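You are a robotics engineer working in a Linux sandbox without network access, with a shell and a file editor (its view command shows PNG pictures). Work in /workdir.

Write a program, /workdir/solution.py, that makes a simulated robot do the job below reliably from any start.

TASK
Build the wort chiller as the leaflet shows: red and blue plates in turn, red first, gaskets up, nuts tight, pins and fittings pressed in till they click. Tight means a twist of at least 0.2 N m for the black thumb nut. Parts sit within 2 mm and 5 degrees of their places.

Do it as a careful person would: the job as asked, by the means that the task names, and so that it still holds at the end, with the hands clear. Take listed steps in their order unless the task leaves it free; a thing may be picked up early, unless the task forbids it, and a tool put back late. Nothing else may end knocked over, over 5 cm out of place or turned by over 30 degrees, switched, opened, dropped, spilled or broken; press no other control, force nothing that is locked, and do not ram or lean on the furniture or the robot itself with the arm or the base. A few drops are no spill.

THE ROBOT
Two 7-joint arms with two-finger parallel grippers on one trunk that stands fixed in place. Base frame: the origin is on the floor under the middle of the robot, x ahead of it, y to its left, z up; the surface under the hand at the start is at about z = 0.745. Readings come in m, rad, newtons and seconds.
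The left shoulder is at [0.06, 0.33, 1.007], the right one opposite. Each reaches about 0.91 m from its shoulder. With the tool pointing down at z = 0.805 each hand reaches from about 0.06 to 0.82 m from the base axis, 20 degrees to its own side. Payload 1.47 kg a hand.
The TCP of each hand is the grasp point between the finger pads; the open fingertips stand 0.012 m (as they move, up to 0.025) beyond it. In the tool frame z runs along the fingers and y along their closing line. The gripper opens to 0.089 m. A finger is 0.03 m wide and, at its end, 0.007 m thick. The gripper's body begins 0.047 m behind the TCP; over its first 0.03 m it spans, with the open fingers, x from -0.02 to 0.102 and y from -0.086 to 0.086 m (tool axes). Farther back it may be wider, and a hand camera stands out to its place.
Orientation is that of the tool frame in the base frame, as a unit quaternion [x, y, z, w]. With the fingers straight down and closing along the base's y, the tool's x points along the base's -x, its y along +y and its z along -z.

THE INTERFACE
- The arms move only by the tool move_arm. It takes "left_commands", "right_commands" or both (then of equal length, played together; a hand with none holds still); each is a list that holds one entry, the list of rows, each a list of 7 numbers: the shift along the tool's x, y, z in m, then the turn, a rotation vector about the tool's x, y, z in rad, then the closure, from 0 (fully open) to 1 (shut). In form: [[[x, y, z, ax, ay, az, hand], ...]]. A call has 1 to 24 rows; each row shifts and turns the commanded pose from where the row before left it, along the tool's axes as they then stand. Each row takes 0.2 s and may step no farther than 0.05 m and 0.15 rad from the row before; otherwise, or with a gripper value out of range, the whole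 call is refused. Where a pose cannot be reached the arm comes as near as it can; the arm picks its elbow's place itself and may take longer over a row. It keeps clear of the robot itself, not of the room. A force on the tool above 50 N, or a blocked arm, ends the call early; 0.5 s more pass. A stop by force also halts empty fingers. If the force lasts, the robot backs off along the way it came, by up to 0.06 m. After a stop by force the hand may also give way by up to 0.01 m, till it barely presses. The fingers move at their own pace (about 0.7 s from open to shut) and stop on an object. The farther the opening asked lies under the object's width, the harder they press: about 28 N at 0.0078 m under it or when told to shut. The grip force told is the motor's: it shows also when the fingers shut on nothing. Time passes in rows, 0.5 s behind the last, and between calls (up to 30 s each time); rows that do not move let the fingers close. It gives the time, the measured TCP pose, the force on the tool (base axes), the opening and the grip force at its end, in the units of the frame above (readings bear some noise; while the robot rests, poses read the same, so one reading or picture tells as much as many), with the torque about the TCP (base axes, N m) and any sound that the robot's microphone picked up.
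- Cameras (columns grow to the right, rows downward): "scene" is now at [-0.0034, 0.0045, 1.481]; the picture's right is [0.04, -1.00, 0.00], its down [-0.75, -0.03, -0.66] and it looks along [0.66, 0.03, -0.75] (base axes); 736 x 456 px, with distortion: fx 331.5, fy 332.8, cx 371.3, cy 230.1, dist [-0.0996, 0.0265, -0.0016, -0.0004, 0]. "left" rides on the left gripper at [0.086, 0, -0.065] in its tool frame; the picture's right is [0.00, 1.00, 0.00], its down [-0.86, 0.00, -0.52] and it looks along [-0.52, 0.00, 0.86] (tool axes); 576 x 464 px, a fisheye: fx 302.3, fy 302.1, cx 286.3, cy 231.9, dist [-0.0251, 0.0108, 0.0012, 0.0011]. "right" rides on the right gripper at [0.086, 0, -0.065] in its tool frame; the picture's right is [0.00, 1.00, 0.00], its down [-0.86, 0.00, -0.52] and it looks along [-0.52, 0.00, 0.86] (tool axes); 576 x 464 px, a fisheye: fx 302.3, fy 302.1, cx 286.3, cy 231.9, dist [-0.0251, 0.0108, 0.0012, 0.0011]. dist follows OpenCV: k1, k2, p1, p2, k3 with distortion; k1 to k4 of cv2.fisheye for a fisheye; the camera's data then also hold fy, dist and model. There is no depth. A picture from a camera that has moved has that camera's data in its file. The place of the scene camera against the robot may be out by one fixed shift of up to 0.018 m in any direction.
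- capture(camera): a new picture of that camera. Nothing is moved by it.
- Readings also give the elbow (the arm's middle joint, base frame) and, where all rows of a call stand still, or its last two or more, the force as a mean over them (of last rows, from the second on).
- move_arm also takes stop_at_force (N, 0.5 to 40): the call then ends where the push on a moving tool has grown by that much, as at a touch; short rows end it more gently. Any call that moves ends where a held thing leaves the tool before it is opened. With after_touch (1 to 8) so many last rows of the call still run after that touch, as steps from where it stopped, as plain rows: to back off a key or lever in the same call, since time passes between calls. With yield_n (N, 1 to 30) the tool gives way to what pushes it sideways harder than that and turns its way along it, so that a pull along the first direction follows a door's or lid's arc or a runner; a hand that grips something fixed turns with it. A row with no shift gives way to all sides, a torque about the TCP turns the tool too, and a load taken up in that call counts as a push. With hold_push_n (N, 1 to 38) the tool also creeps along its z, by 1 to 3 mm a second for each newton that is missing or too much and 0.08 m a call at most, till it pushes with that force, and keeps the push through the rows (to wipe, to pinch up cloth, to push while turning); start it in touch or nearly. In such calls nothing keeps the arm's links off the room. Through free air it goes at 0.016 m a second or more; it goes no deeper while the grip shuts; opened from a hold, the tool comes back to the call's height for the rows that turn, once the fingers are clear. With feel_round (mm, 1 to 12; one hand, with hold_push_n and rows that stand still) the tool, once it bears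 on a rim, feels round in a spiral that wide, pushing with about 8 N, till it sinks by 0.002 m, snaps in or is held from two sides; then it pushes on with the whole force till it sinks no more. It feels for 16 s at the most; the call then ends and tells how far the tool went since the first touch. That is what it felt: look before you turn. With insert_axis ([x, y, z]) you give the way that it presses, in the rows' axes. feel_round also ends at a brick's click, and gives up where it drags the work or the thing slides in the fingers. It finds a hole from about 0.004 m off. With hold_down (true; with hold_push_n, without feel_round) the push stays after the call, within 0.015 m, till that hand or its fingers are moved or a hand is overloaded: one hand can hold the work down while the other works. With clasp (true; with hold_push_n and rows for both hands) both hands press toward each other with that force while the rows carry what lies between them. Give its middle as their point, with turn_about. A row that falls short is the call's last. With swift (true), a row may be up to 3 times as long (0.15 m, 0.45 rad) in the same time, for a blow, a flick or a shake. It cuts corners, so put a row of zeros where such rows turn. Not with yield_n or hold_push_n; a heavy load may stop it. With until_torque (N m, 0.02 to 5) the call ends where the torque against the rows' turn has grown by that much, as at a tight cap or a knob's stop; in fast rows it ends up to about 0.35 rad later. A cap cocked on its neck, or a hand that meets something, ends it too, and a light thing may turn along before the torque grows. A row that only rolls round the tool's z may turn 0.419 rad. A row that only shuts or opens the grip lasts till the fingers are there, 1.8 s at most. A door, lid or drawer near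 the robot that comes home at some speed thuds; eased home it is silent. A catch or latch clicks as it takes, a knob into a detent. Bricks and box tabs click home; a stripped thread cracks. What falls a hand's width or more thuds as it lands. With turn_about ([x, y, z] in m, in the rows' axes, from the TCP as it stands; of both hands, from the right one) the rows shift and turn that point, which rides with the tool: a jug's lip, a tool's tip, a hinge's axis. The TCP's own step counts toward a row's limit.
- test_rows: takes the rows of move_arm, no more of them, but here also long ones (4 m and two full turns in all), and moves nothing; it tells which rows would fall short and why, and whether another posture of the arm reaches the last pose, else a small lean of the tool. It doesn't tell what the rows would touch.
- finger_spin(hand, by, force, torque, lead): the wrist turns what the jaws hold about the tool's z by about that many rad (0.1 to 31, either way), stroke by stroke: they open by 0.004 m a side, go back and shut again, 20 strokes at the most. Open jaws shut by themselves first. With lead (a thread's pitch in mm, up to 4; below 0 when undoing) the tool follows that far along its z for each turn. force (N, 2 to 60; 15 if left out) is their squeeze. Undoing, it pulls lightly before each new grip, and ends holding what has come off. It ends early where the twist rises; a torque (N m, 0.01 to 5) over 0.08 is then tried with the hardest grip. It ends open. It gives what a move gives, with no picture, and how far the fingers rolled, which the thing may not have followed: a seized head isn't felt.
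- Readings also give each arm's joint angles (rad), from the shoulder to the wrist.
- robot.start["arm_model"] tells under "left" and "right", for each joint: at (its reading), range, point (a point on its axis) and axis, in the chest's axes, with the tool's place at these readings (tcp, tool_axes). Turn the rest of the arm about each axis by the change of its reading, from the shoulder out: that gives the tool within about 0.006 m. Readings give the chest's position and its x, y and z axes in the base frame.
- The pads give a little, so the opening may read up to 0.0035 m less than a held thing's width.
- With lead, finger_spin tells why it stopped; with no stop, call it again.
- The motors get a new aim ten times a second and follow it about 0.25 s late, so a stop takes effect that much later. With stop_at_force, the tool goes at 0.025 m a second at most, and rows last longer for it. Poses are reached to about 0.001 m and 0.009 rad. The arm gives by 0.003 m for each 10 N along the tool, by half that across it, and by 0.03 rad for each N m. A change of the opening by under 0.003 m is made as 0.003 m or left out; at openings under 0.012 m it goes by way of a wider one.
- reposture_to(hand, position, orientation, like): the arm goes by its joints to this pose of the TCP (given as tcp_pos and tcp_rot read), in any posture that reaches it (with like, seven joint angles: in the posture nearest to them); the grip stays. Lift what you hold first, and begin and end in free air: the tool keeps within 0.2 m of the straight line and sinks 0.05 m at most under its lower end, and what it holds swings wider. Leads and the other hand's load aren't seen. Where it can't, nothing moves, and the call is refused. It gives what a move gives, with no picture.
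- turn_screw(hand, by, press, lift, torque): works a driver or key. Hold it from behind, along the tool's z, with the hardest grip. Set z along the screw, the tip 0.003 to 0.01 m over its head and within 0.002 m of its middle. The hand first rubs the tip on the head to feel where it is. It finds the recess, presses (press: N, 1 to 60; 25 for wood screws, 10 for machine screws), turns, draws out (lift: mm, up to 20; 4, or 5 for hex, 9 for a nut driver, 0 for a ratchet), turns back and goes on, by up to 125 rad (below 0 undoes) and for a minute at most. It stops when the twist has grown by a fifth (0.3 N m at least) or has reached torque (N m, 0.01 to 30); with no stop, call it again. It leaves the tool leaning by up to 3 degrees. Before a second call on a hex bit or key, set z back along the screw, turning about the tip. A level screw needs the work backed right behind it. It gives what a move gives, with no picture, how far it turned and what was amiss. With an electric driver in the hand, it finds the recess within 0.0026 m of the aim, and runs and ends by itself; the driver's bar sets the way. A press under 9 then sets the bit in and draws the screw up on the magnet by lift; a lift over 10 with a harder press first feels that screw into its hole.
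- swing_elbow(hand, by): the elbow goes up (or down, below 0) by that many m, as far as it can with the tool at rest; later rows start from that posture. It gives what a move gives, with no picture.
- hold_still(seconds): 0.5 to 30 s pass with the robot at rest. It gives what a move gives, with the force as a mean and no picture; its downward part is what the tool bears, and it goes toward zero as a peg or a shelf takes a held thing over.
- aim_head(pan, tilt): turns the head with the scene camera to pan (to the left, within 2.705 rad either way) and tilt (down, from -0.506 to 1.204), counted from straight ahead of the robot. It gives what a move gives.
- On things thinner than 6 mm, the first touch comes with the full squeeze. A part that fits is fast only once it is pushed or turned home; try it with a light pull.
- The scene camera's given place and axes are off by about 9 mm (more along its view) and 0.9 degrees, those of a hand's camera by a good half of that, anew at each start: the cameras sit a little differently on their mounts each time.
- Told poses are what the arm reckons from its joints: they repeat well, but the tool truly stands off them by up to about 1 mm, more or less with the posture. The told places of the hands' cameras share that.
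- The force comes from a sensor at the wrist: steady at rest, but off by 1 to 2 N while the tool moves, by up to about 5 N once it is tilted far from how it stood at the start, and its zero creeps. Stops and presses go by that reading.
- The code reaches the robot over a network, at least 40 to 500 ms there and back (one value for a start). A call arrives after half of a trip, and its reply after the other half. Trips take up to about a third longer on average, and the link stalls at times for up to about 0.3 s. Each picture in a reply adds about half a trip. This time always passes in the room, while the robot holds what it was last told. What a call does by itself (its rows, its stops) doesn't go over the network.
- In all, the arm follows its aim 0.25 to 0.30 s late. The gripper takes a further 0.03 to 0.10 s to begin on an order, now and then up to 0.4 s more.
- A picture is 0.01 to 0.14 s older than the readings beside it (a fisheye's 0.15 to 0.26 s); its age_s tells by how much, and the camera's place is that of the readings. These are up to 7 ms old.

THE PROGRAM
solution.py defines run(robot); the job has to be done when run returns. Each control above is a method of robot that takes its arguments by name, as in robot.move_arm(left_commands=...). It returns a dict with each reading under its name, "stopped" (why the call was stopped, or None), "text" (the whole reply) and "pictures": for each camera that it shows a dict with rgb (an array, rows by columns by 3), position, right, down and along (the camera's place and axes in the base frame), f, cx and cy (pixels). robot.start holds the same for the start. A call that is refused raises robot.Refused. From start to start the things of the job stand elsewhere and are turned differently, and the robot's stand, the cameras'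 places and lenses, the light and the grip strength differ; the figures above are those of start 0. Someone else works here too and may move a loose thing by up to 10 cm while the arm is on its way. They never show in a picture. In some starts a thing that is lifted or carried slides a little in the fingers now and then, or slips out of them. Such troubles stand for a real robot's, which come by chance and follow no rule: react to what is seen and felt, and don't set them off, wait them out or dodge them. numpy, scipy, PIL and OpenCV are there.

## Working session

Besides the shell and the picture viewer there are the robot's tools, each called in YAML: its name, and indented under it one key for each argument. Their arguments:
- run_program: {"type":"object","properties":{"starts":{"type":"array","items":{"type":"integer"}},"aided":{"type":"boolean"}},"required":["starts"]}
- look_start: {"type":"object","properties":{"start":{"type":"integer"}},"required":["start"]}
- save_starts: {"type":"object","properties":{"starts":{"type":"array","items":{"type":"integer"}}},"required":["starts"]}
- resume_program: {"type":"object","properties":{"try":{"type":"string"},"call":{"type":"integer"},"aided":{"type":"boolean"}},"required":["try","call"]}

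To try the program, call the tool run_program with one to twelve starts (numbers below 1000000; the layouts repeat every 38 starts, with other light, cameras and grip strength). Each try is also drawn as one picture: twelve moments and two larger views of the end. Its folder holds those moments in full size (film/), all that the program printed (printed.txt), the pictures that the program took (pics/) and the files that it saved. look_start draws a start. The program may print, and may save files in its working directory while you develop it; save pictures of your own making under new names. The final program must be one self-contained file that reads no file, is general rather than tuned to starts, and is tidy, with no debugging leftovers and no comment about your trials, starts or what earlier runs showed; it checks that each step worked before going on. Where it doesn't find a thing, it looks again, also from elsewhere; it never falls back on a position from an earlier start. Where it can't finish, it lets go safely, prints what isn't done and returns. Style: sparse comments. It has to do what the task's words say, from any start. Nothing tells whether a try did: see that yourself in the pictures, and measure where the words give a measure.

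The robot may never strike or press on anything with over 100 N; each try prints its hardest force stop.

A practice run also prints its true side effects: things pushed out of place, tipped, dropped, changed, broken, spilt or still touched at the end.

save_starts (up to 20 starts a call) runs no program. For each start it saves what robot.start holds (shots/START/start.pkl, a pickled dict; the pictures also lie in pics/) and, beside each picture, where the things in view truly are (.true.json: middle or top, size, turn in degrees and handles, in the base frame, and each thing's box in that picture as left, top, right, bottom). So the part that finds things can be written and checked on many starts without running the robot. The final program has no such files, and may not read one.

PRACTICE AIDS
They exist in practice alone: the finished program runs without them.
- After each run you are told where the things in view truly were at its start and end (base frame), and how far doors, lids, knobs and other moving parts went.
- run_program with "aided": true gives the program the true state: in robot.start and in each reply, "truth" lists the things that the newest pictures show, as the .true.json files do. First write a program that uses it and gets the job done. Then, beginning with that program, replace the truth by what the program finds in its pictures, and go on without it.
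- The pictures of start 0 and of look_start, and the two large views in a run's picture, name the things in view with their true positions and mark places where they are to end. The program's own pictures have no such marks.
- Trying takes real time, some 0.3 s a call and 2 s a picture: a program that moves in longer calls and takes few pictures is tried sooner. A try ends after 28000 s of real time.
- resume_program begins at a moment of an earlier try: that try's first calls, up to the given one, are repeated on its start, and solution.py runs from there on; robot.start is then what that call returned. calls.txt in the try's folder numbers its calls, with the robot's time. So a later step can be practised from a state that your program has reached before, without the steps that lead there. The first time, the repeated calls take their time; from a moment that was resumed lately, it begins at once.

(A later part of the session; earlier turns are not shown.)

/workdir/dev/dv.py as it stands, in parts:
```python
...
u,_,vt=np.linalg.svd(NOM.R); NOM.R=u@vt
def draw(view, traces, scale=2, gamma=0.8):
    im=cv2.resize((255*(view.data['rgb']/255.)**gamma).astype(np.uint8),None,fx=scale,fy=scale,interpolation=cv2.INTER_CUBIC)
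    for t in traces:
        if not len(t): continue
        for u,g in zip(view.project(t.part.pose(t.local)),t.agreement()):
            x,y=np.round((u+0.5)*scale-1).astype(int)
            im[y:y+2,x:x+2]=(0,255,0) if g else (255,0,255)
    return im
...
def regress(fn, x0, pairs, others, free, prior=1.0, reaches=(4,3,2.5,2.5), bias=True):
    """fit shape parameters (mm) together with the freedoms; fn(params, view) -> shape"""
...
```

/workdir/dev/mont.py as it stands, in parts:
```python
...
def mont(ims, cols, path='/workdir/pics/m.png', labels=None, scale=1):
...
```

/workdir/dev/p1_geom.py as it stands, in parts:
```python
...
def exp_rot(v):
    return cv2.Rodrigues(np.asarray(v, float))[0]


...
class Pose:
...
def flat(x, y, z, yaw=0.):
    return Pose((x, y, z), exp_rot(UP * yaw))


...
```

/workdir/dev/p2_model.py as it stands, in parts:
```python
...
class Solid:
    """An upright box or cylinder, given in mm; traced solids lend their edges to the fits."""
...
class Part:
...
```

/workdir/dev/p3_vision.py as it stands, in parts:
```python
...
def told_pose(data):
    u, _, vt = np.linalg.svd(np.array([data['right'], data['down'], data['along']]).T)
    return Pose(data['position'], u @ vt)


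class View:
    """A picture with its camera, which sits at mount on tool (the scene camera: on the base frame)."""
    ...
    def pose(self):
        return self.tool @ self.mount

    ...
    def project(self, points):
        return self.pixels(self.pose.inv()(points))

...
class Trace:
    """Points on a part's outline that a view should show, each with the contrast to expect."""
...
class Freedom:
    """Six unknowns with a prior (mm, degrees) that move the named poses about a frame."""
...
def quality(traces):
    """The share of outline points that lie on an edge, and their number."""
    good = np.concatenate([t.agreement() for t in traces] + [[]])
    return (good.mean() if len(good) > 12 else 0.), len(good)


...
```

View /workdir/pics/m.png

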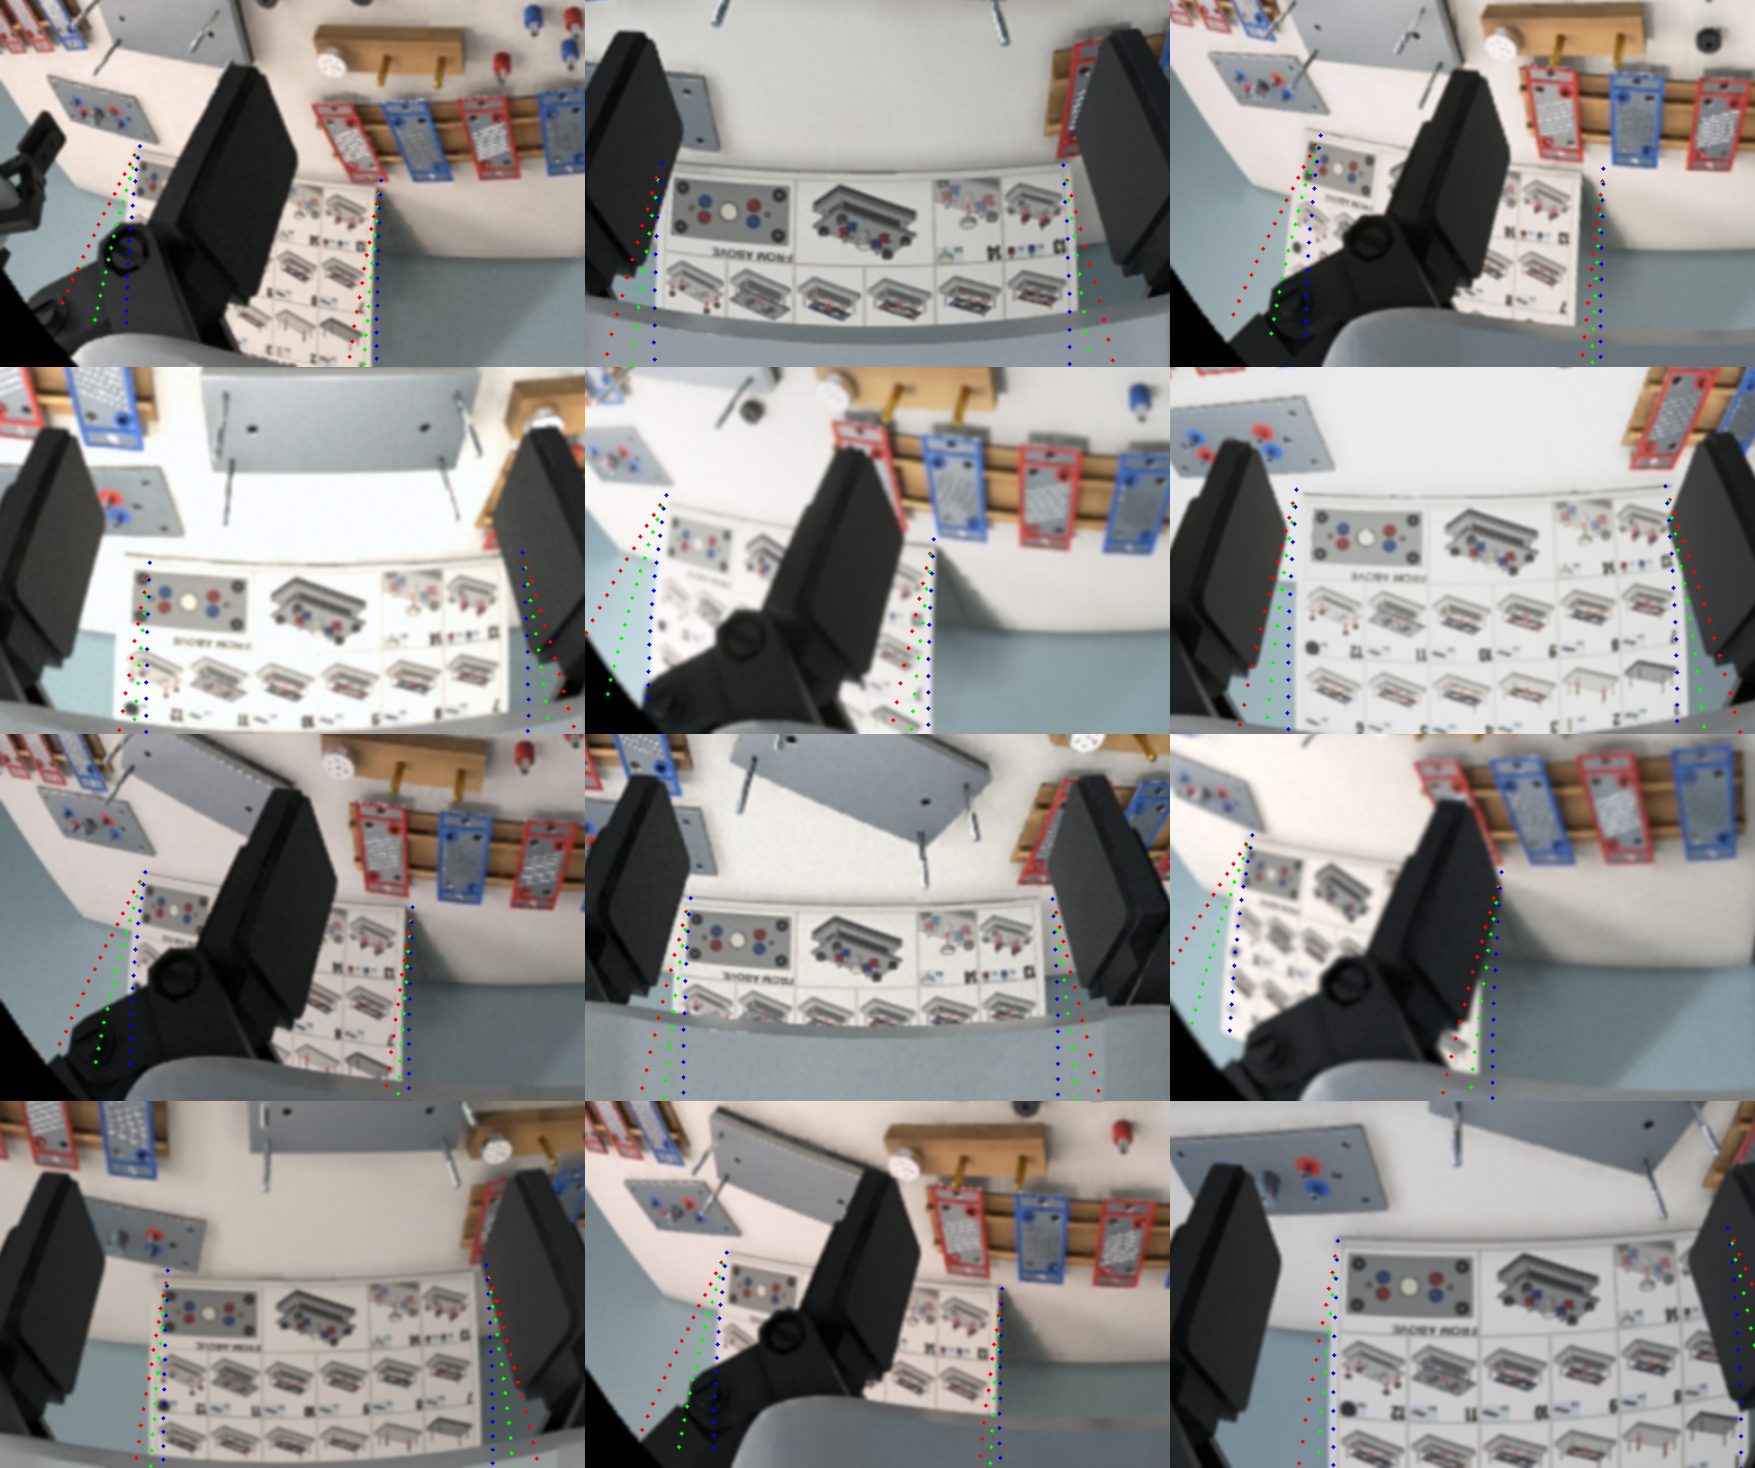

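```bash
cd /workdir/dev; cat x4.py x7.py x10.py; grep -n -A14 'fitting\|thermo' /workdir/runs/012_start0/printed.txt | cut -c1-200 | head -70
```

```text
def run(robot):
    L,R=setup(robot); W=world0(); base=W['base']
    jump(R,[0.45,-0.33,1.02],0); jump(L,[0.45,0.3,1.02],0)
    jump(L,[0.62,0.03,0.88],15); v1=snap(L,'base'); fit(v1,base,W)
    pin=W['pin0']
    jump(L,[0.627,0.274,0.87],-60); L.grip(0.03)
    v=snap(L,'pin'); fit(v,pin,W)
    top=pin.pose.p+UP*PIN_L
    g=Pose(top+UP*(fingertip(0.008)-0.025),pointing(D(-60)))
    L.move(g.raised(0.035)); say(L,'above'); v=snap(L,'pin'); fit(v,pin,W)
    g=Pose(pin.pose.p+UP*(PIN_L+fingertip(0.008)-0.025),pointing(D(-60)))
    L.move(g,stop_at_force=8); say(L,'down')
    L.grip(0); say(L,'shut'); held=L.pose.inv()@pin.pose
    for k in range(3): L.move(L.aim.raised(0.004)); L.rest(); say(L,'lift')
    L.move(L.aim.raised(0.06)); say(L,'up')
    pin.pose=L.pose@held; v=snap(L,'held'); fit(v,pin,W,(1,1,1,2,2,.01)); print('held',(v.tool.inv()@pin.pose).p,held.p)
    hole=base.pose((-PIN_X,0,BASE_H))
    g=Pose(hole+UP*0.08,np.eye(3)); tool=Pose(hole+UP*(0.045+PIN_L),pointing(D(-60)))
    L.move(tool); say(L,'over'); pin.pose=L.pose@held; v=snap(L,'over'); fit(v,base,W)
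    hole=base.pose((-PIN_X,0,BASE_H))
    d=L.aim.R@held.p
    tool=Pose(hole-d+UP*0.008,L.aim.R); L.move(tool); say(L,'near'); pin.pose=L.pose@held
    v=snap(L,'near'); fit(v,base,W); fit(v,pin,W,(1,1,1,2,2,.01)); held=v.tool.inv()@pin.pose
    hole=base.pose((-PIN_X,0,BASE_H)); d=L.aim.R@held.p; print('hole',hole,'foot',pin.pose.p)
    tool=Pose(hole-d,L.aim.R); L.move(tool.raised(0.003)); say(L,'3mm')
    for k in range(24):
        L.move(tool.raised(0.002-0.001*k)); L.rest(); say(L,'depth %d'%(k-2))
        if L.force[2]>38: break
    snap(L,'in')
    L.grip(0.02); say(L,'open'); L.move(L.aim.raised(0.06)); v=snap(L,'after')
    pin.pose=flat(*hole).raised(-0.012); fit(v,pin,W,(1,1,8,1,1,.01),(12,8,4,2.5))
    jump(L,[0.56,0.05,0.83],0,35); v=snap(L,'side'); fit(v,pin,W,(1,1,8,1,1,.01))
    jump(L,[0.5,0.2,0.95],0)
    jump(R,[0.55,-0.05,0.98],90,60); snap(R,'hand')
    jump(R,[0.45,-0.33,1.02],0)
def put_plate(A,plate,W,az,lean,k,az2,**opt):
    base=W['base']
    def grasp():
        a=plate.pose.yaw+PI*np.round((D(az)-plate.pose.yaw)/PI)
        Rg=pointing(a,D(lean)); depth=fingertip(0.052)*np.cos(D(lean))+0.014*np.sin(D(lean))
        return Pose(plate.pose.p+UP*(-0.002)-Rg[:,2]*(depth/np.cos(D(lean))),Rg)
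    g=grasp(); A.grip(0.061); jump(A,g.raised(0.06),0); v=snap(A,'plate'); fit(v,plate,W)
    g=grasp(); A.move(g,stop_at_force=6); A.grip(0); held=A.pose.inv()@plate.pose
    A.move(A.aim.raised(0.10))
    turn=PI*np.round((plate.pose.yaw+D(az2-az)-base.pose.yaw)/PI)
    seat=lambda h: base.pose@flat(0,0,BASE_H+h,turn)
    t=seat(0.078)@held.inv(); y=t.R[:,1]*np.sign(-t.R[0,1])
    jump(A,t.shifted(0.10*y),0); plate.pose=A.pose@held
    v1=snap(A,'side'); fit(v1,base,W); fit(v1,plate,W,(2,1,1,2,3,1)); held=v1.tool.inv()@plate.pose
    A.move(seat(0.078)@held.inv())
    settle(A,seat(0.049)@held.inv()); say(A,'near'); plate.pose=A.pose@held; snap(A,'near')
    A.move(A.aim.raised(k*PLATE_H-0.049-0.003),stop_at_force=5,**opt); say(A,'seated'); print('height over seat',((A.pose@held).p-seat(k*PLATE_H).p)*1000)
    A.grip(0.061); sync(A); A.move(A.aim.raised(0.06)); plate.pose=seat(k*PLATE_H); v=snap(A,'after'); fit(v,base,W); fit(v,plate,W,(2,2,2,.5,.5,1))
def run(robot):
    robot=Log(robot); L,R=setup(robot); W=world0(); base=W['base']; base.pose=flat(.6745,.006,.745,D(-74.5))
    W['pin0'].pose=base.pose@flat(-PIN_X,0,0.012); W['pin1'].pose=base.pose@flat(PIN_X,0,0.012)
    for k,n in enumerate(['red2','blue2','red0']): W[n].pose=base.pose@flat(0,0,BASE_H+k*PLATE_H)
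    put_plate(L,W['blue0'],W,0,15,3,-75)
    put_plate(L,W['red1'],W,0,15,4,-75)
    put_plate(L,W['blue1'],W,0,15,5,-75,yield_n=1.5)
    jump(L,[0.45,0.3,1.0],0)
    put_plate(R,W['red3'],W,0,8,6,105)
    put_plate(R,W['blue3'],W,0,8,7,105,yield_n=1.5)
    cov=W['cover']; Rg=pointing(D(-6),D(12))
    grasp=lambda: Pose(cov.pose.p+UP*0.023-Rg[:,2]*0.015,Rg)
    R.grip(0.035); jump(R,grasp().raised(0.08),0); v=snap(R,'cover'); fit(v,cov,W)
    R.move(grasp(),stop_at_force=6); R.grip(0); say(R,'shut'); held=R.pose.inv()@cov.pose
    R.move(R.aim.raised(0.12))
    seat=lambda: base.pose@flat(0,0,BASE_H+8*PLATE_H)
    t=seat().raised(0.05)@held.inv(); x=unit(t.R[:,0]*[1,1,0])
    jump(R,t.shifted(-0.12*x),0); cov.pose=R.pose@held; v=snap(R,'side'); fit(v,base,W); fit(v,cov,W,(1,1,1,2,2,2)); held=v.tool.inv()@cov.pose
    R.move(seat().raised(0.05)@held.inv()); settle(R,seat().raised(0.034)@held.inv()); snap(R,'near'); say(R,'near')
    R.move(R.aim.raised(-0.04),stop_at_force=8); say(R,'seated'); print('height over seat',((R.pose@held).p-seat().p)*1000)
    R.grip(0.035); sync(R); R.move(R.aim.raised(0.06)); cov.pose=seat(); v=snap(R,'after'); fit(v,cov,W,(2,2,3,.5,.5,1))
    jump(R,[0.45,-0.33,1.02],0)
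def push_in(L,part,W,az,lean,az2,grip_z,gap,target,seen):
    Rg=pointing(D(az),D(lean))
    grasp=lambda: Pose(part.pose.p+UP*grip_z-Rg[:,2]*0.018,Rg)
    L.grip(gap); jump(L,grasp().raised(0.1),0); L.move(grasp().raised(0.04)); v=snap(L,'part'); fit(v,part,W,(3,3,.3,.1,.1,.01))
    L.move(grasp(),stop_at_force=6); L.grip(0); say(L,'shut'); held=L.pose.inv()@part.pose
    L.move(L.aim.raised(0.03)); say(L,'lift'); L.move(L.aim.raised(0.09))
    s=flat(*W['cover'].pose(target),part.pose.yaw+D(az2-az)); jump(L,s.raised(seen+0.03)@held.inv(),0); part.pose=L.pose@held
    v=snap(L,'over'); fit(v,W['cover'],W); fit(v,part,W,(1,1,1,1,1,.01)); held=v.tool.inv()@part.pose
    goal=Pose(W['cover'].pose(target)-L.aim.R@held.p,L.aim.R)
    L.move(goal.raised(seen+0.005)); snap(L,'near')
    for F in (3,8,16,24):
        L.move(L.aim.raised(-0.035),stop_at_force=F); say(L,'push %d'%F); print('height',((L.pose.p-goal.p)*1000).round(1))
    snap(L,'in'); L.grip(gap); sync(L); L.move(L.aim.raised(0.06)); part.pose=flat(*W['cover'].pose(target)); v=snap(L,'after'); fit(v,part,W,(1,1,4,1,1,.01))
def run(robot):
    robot,L,R,W=built(robot); base=W['base']
    W['rf0'].pose=flat(.6175,.4173,.745)
    push_in(L,W['rf0'],W,0,15,-30,0.013,0.032,(PORT_X,PORT_Y,COVER_H),0.014)
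    push_in(L,W['thermo'],W,0,0,-30,0.006,0.045,(0,0,BOSS_TOP),0.028)
    goal,held=take_nut(L,W['nut0'],W,-30,0,-25,(-1,-1))
    def send(rows,name,**k):
        t=L.robot.n; r=L.read(L.send(rows,**k)); print(name,'t %.1f'%r['time_s'],L.pose.p,'q7',L.q[6],'F',L.force,'M',L.last_moment,'gap',L.gap)
    op=1-0.032/FULL_GAP; total=0
    for k in range(8):
        back=-(2.9-L.q[6]); n=int(abs(back)/0.415)+1
        rows=[[0,0,0,0,0,0,op]]+[[0,0,0,0,0,back/n,op]]*n
        if k==1:
            try: n=int(abs(back)/0.62)+1; send([[0,0,0,0,0,0,op]]+[[0,0,0,0,0,back/n,op]]*n,'back swift',swift=True); rows=None
            except robot.Refused as e: print('refused',e)
        if rows: send(rows,'back')
        q=L.q[6]; send([[0,0,0.0009*(k>0),0,0,0,op],[0,0,0,0,0,0,1]]+[[0,0,0,0,0,5.8/14,1]]*14,'turn',until_torque=0.35); total+=q-L.q[6]; print('total',total)
        if L.stopped and total>25: break
    for k in range(6): send([[0,0,0,0,0,0.1,1]],'creep')
    send([[0,0,0,0,0,0,op]],'open'); L.closure=op; L.move(L.aim.raised(0.06)); snap(L,'done')
2:fit red fitting [0.6172 0.4174 0.745 ] d [-0.33  0.13 -0.02] yaw -0.00 tilt 0.00 (np.float64(0.75), 24)
3-shut l [0.6126 0.4177 0.7749] err [ 0.1  0.3 -0.5] [2. 1. 2.] F [0.3 0.1 0.2] gap 0.0176
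4-lift l [0.612  0.4177 0.8052] err [-0.5  0.3 -0.2] [2. 1. 2.] F [ 0.   0.1 -0.2] gap 0.0176
5-jump l [ 0.695  -0.0271  0.8862] err [-0.2 -1.  -0.2] [4. 3. 2.] F [ 0.4  0.  -0.2] gap 0.0176
6-fit cover [0.6753 0.0089 0.8044] d [ 0.1   0.41 -0.15] yaw -75.34 tilt 0.01 (np.float64(0.9556650246305419), 203)
7:fit red fitting [ 0.6992 -0.0285  0.8563] d [0.49 1.03 0.01] yaw -29.88 tilt 0.26 (0.0, 10)
8-   #16 move_arm >> stopped in row 1 (left hand): FORCE
9-push 3 l [ 0.695  -0.0263  0.8501] err [0. 0. 0.] [0. 0. 0.] F [ 0.8 -0.2 -1.6] gap 0.0176
10-height [ 0.  -0.7  7.5]
11-   #17 move_arm >> stopped in row 1 (left hand): FORCE
12-push 8 l [ 0.6951 -0.0263  0.8478] err [0. 0. 0.] [0. 0. 0.] F [ 0.6 -0.1 -1.8] gap 0.0176
13-height [ 0.1 -0.7  5.2]
14-   #18 move_arm >> stopped in row 1 (left hand): FORCE
15-push 16 l [ 0.6958 -0.0266  0.8467] err [0. 0. 0.] [0. 0. 0.] F [ 0.   0.1 -0.1] gap 0.0176
16-height [ 0.8 -1.   4.1]
17-   #19 move_arm >> stopped in row 1 (left hand): FORCE
18-push 24 l [ 0.6959 -0.0264  0.8454] err [0. 0. 0.] [0. 0. 0.] F [0.  0.1 0. ] gap 0.0176
19-height [ 0.9 -0.8  2.8]
20:fit red fitting [ 0.6989 -0.0287  0.8131] d [-0.13 -0.39  0.73] yaw 0.00 tilt 0.14 (0.0, 9)
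21-jump l [0.6289 0.2178 0.8971] err [ 0.1 -0.4 -0.9] [-2.  2.  2.] F [ 0.3  0.  -0.1] gap 0.0444
22:fit thermometer [0.6291 0.218  0.7741] d [ 0.29 -0.24  0.15] yaw -87.80 tilt 0.01 (np.float64(0.9009009009009009), 111)
23-shut l [0.629  0.2179 0.7982] err [-0.1 -0.1  0.1] [-2.  2.  2.] F [ 0.5  0.  -0.2] gap 0.0319
24-lift l [0.6284 0.2183 0.8274] err [-0.7  0.3 -0.7] [-2.  4.  2.] F [ 0.5 -0.1 -0.4] gap 0.0319
25-jump l [0.6753 0.008  0.9208] err [ 0.1 -0.9  0.4] [ 3. -1. -0.] F [ 0.   0.  -0.1] gap 0.0319
26-fit cover [0.6745 0.0088 0.8044] d [-0.84 -0.14  0.09] yaw -75.49 tilt 0.03 (np.float64(0.9456521739130435), 276)
27:fit thermometer [0.6751 0.0087 0.8964] d [-0.35  0.62 -0.38] yaw -117.82 tilt 0.16 (np.float64(0.896551724137931), 116)
28-   #41 move_arm >> stopped in row 1 (left hand): FORCE
29-push 3 l [0.6744 0.0088 0.8769] err [0. 0. 0.] [0. 0. 0.] F [-0.2 -0.1 -3.6] gap 0.0319
30-height [-0.  -0.2 14. ]
31-   #42 move_arm >> stopped in row 1 (left hand): FORCE
32-push 8 l [0.6754 0.0084 0.8712] err [0. 0. 0.] [0. 0. 0.] F [ 0.4 -0.4 -0.7] gap 0.0319
33-height [ 1.  -0.6  8.3]
34-   #43 move_arm >> heard: snap | stopped in row 1 (left hand): FORCE
35-push 16 l [0.6754 0.0085 0.8669] err [0. 0. 0.] [0. 0. 0.] F [ 0.5 -0.2 -4.9] gap 0.0319
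36-height [ 1.  -0.5  4. ]
37-   #44 move_arm >> stopped in row 1 (left hand): FORCE
38-push 24 l [0.6754 0.0087 0.8637] err [0. 0. 0.] [0. 0. 0.] F [ 0.  -0.2 -0.7] gap 0.0319
39-height [ 1.  -0.3  0.8]
40:fit thermometer [0.6746 0.009  0.8398] d [0.14 0.19 1.38] yaw -0.00 tilt 0.28 (np.float64(0.8571428571428571), 98)
41-jump l [0.5377 0.0969 0.8747] err [-0.3 -0.1  0.2] [-3. -3. -5.] F [ 0.5  0.  -0.1] gap 0.0396
42-fit nut [0.5365 0.0963 0.7449] d [-1.46 -0.73 -0.07] yaw -0.00 tilt 0.00 (np.float64(1.0), 50)
43-shut l [0.5364 0.0967 0.775 ] err [-0.1  0.4  0.6] [-1. -4.  4.] F [ 0.1 -0.1  0. ] gap 0.024
44-jump l [0.6212 0.0801 0.9038] err [ 0.4 -0.3  0.2] [-0.  0.  2.] F [ 0.2  0.1 -0.1] gap 0.024
45-fit cover [0.6738 0.0084 0.8045] d [-0.63 -0.39  0.09] yaw -75.40 tilt 0.02 (np.float64(0.8950276243093923), 362)
46-fit base [0.6746 0.0077 0.7445] d [-0.58 -0.81 -0.01] yaw -75.25 tilt 0.01 (np.float64(0.9038461538461539), 52)
47-fit nut [0.6204 0.0798 0.8734] d [-0.99  0.15 -0.37] yaw 5.09 tilt 0.43 (np.float64(1.0), 47)
48-   #66 move_arm >> stopped in row 1 (left hand): FORCE
49-touch l [0.6212 0.0795 0.862 ] err [0. 0. 0.] [0. 0. 0.] F [-0.2 -0.1 -0.4] gap 0.024
50-depth [-0.2885 -0.1193  2.227 ]
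51-back t 459.8 [0.6211 0.0788 0.8627] q7 2.704 F [ 0.3  0.1 -0.3] M [-0.03, 0.04, -0.01] gap 0.0319
52-turn t 464.1 [0.621  0.0799 0.862 ] q7 -2.691 F [ 0.1 -0.1 -0.4] M [0.01, 0.01, 0.0] gap 0.0
53-total 5.395
54-refused row 2 steps farther than a row can; nothing moved
```

```bash
cd /workdir/dev; python - <<'E'
from dv import *
S=pickle.load(open('/workdir/runs/012_start0/shots.pkl','rb'))
print([(i,c['name']) for i,c in enumerate(S)])
ims=[]
for i in range(10):
    im=S[i]['rgb'][140:360,180:400]; ims.append((255*(im/255.)**0.8).astype(np.uint8))
mont(ims,5,scale=1.7,labels=[c['name'] for c in S[:10]])
E
```

```text
[(0, 'part'), (1, 'over'), (2, 'near'), (3, 'in'), (4, 'after'), (5, 'part'), (6, 'over'), (7, 'near'), (8, 'in'), (9, 'after'), (10, 'nut'), (11, 'over'), (12, 'near'), (13, 'touch'), (14, 'done')]
```

View /workdir/pics/m.png

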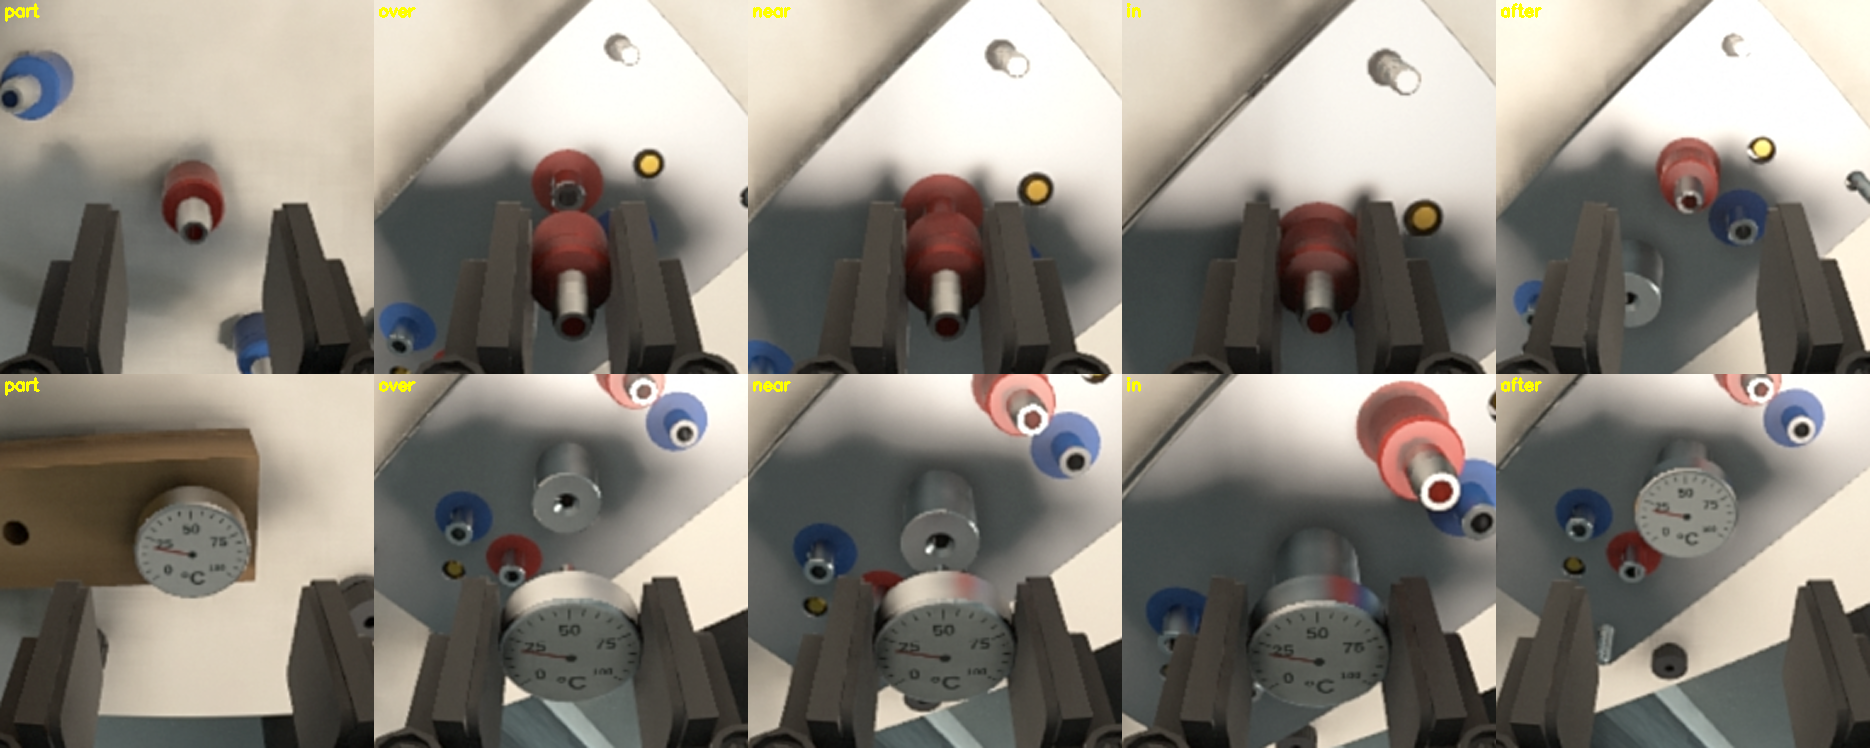

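```bash
cd /workdir/dev; cat > t8.py <<'E'
from dv import *
S=pickle.load(open('/workdir/runs/012_start0/shots.pkl','rb'))
G0={'left':([79.041,-2.532,-63.025],[-6.242,-4.302,1.8]),'right':([88.965,-2.008,-65.707],[0.754,-8.461,-10.058])}
M={k:Pose(np.array(p)*MM,NOMINAL_MOUNT.R@exp_rot(np.array(r)*MM)) for k,(p,r) in G0.items()}
def vw(c): return View(c,Pose(c['tcp'],told_pose(c).R@NOMINAL_MOUNT.R.T),M[c['side']],c['gap'])
V=[vw(c) for c in S]
def fn(x,v,col=RED): return [Solid(col,0,0,0,x[1],x[0]),Solid(STEEL,0,0,x[1],x[3],x[2]),Solid(col,0,0,x[3]-.05,x[3]+.05,x[4])]
x0=[9,20,4.5,34,2.7]
a=Part('red fitting',flat(.6172,.4174,.745),fn(x0,0))
b=Part('red fitting',flat(.6989,-.0287,.8131),fn(x0,0))
cov=Part('cover',flat(.6745,.0088,.8044,np.radians(-75.4)))
h=Part('red fitting',flat(0.6992,-0.0285,0.8563),fn(x0,0))
pairs=[(V[0],a),(V[4],b),(V[6],b),(V[7],b),(V[8],b),(V[9],b),(V[11],b),(V[1],h)]
F=[Freedom(a.pose,(3,3,.2,.1,.1,.01),[(a,'pose')]),Freedom(b.pose,(2,2,3,.5,.5,.01),[(b,'pose')]),Freedom(h.pose,(2,2,.5,.5,.5,.01),[(h,'pose')])]
x=regress(fn,x0,pairs,[cov],F,prior=2,reaches=(6,5,4,3,2.5,2.5))
print(a.pose.p,b.pose.p,h.pose.p)
ims=[]
for v,p in pairs:
    t=Trace(v,p,[cov],2.5); im=draw(v,[t],3); u=(v.project(p.pose((0,0,.017)))*3).astype(int); ims.append(im[max(u[1]-170,0):u[1]+170,max(u[0]-170,0):u[0]+170]); print(quality([t]))
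mont(ims,4)
E
python t8.py
```

```text
params [ 8.984 20.238  4.357 32.742  1.835] sd [0.143 0.566 0.116 0.479 0.168] bias -0.13 med 0.43 n 582
[0.617 0.417 0.745] [ 0.699 -0.029  0.815] [ 0.699 -0.028  0.856]
(np.float64(0.7162162162162162), 74)
(np.float64(0.8775510204081632), 49)
(np.float64(0.7021276595744681), 47)
(np.float64(0.75), 60)
(np.float64(0.7469879518072289), 83)
(np.float64(0.7551020408163265), 49)
(np.float64(1.0), 25)
(np.float64(0.6233766233766234), 77)
```

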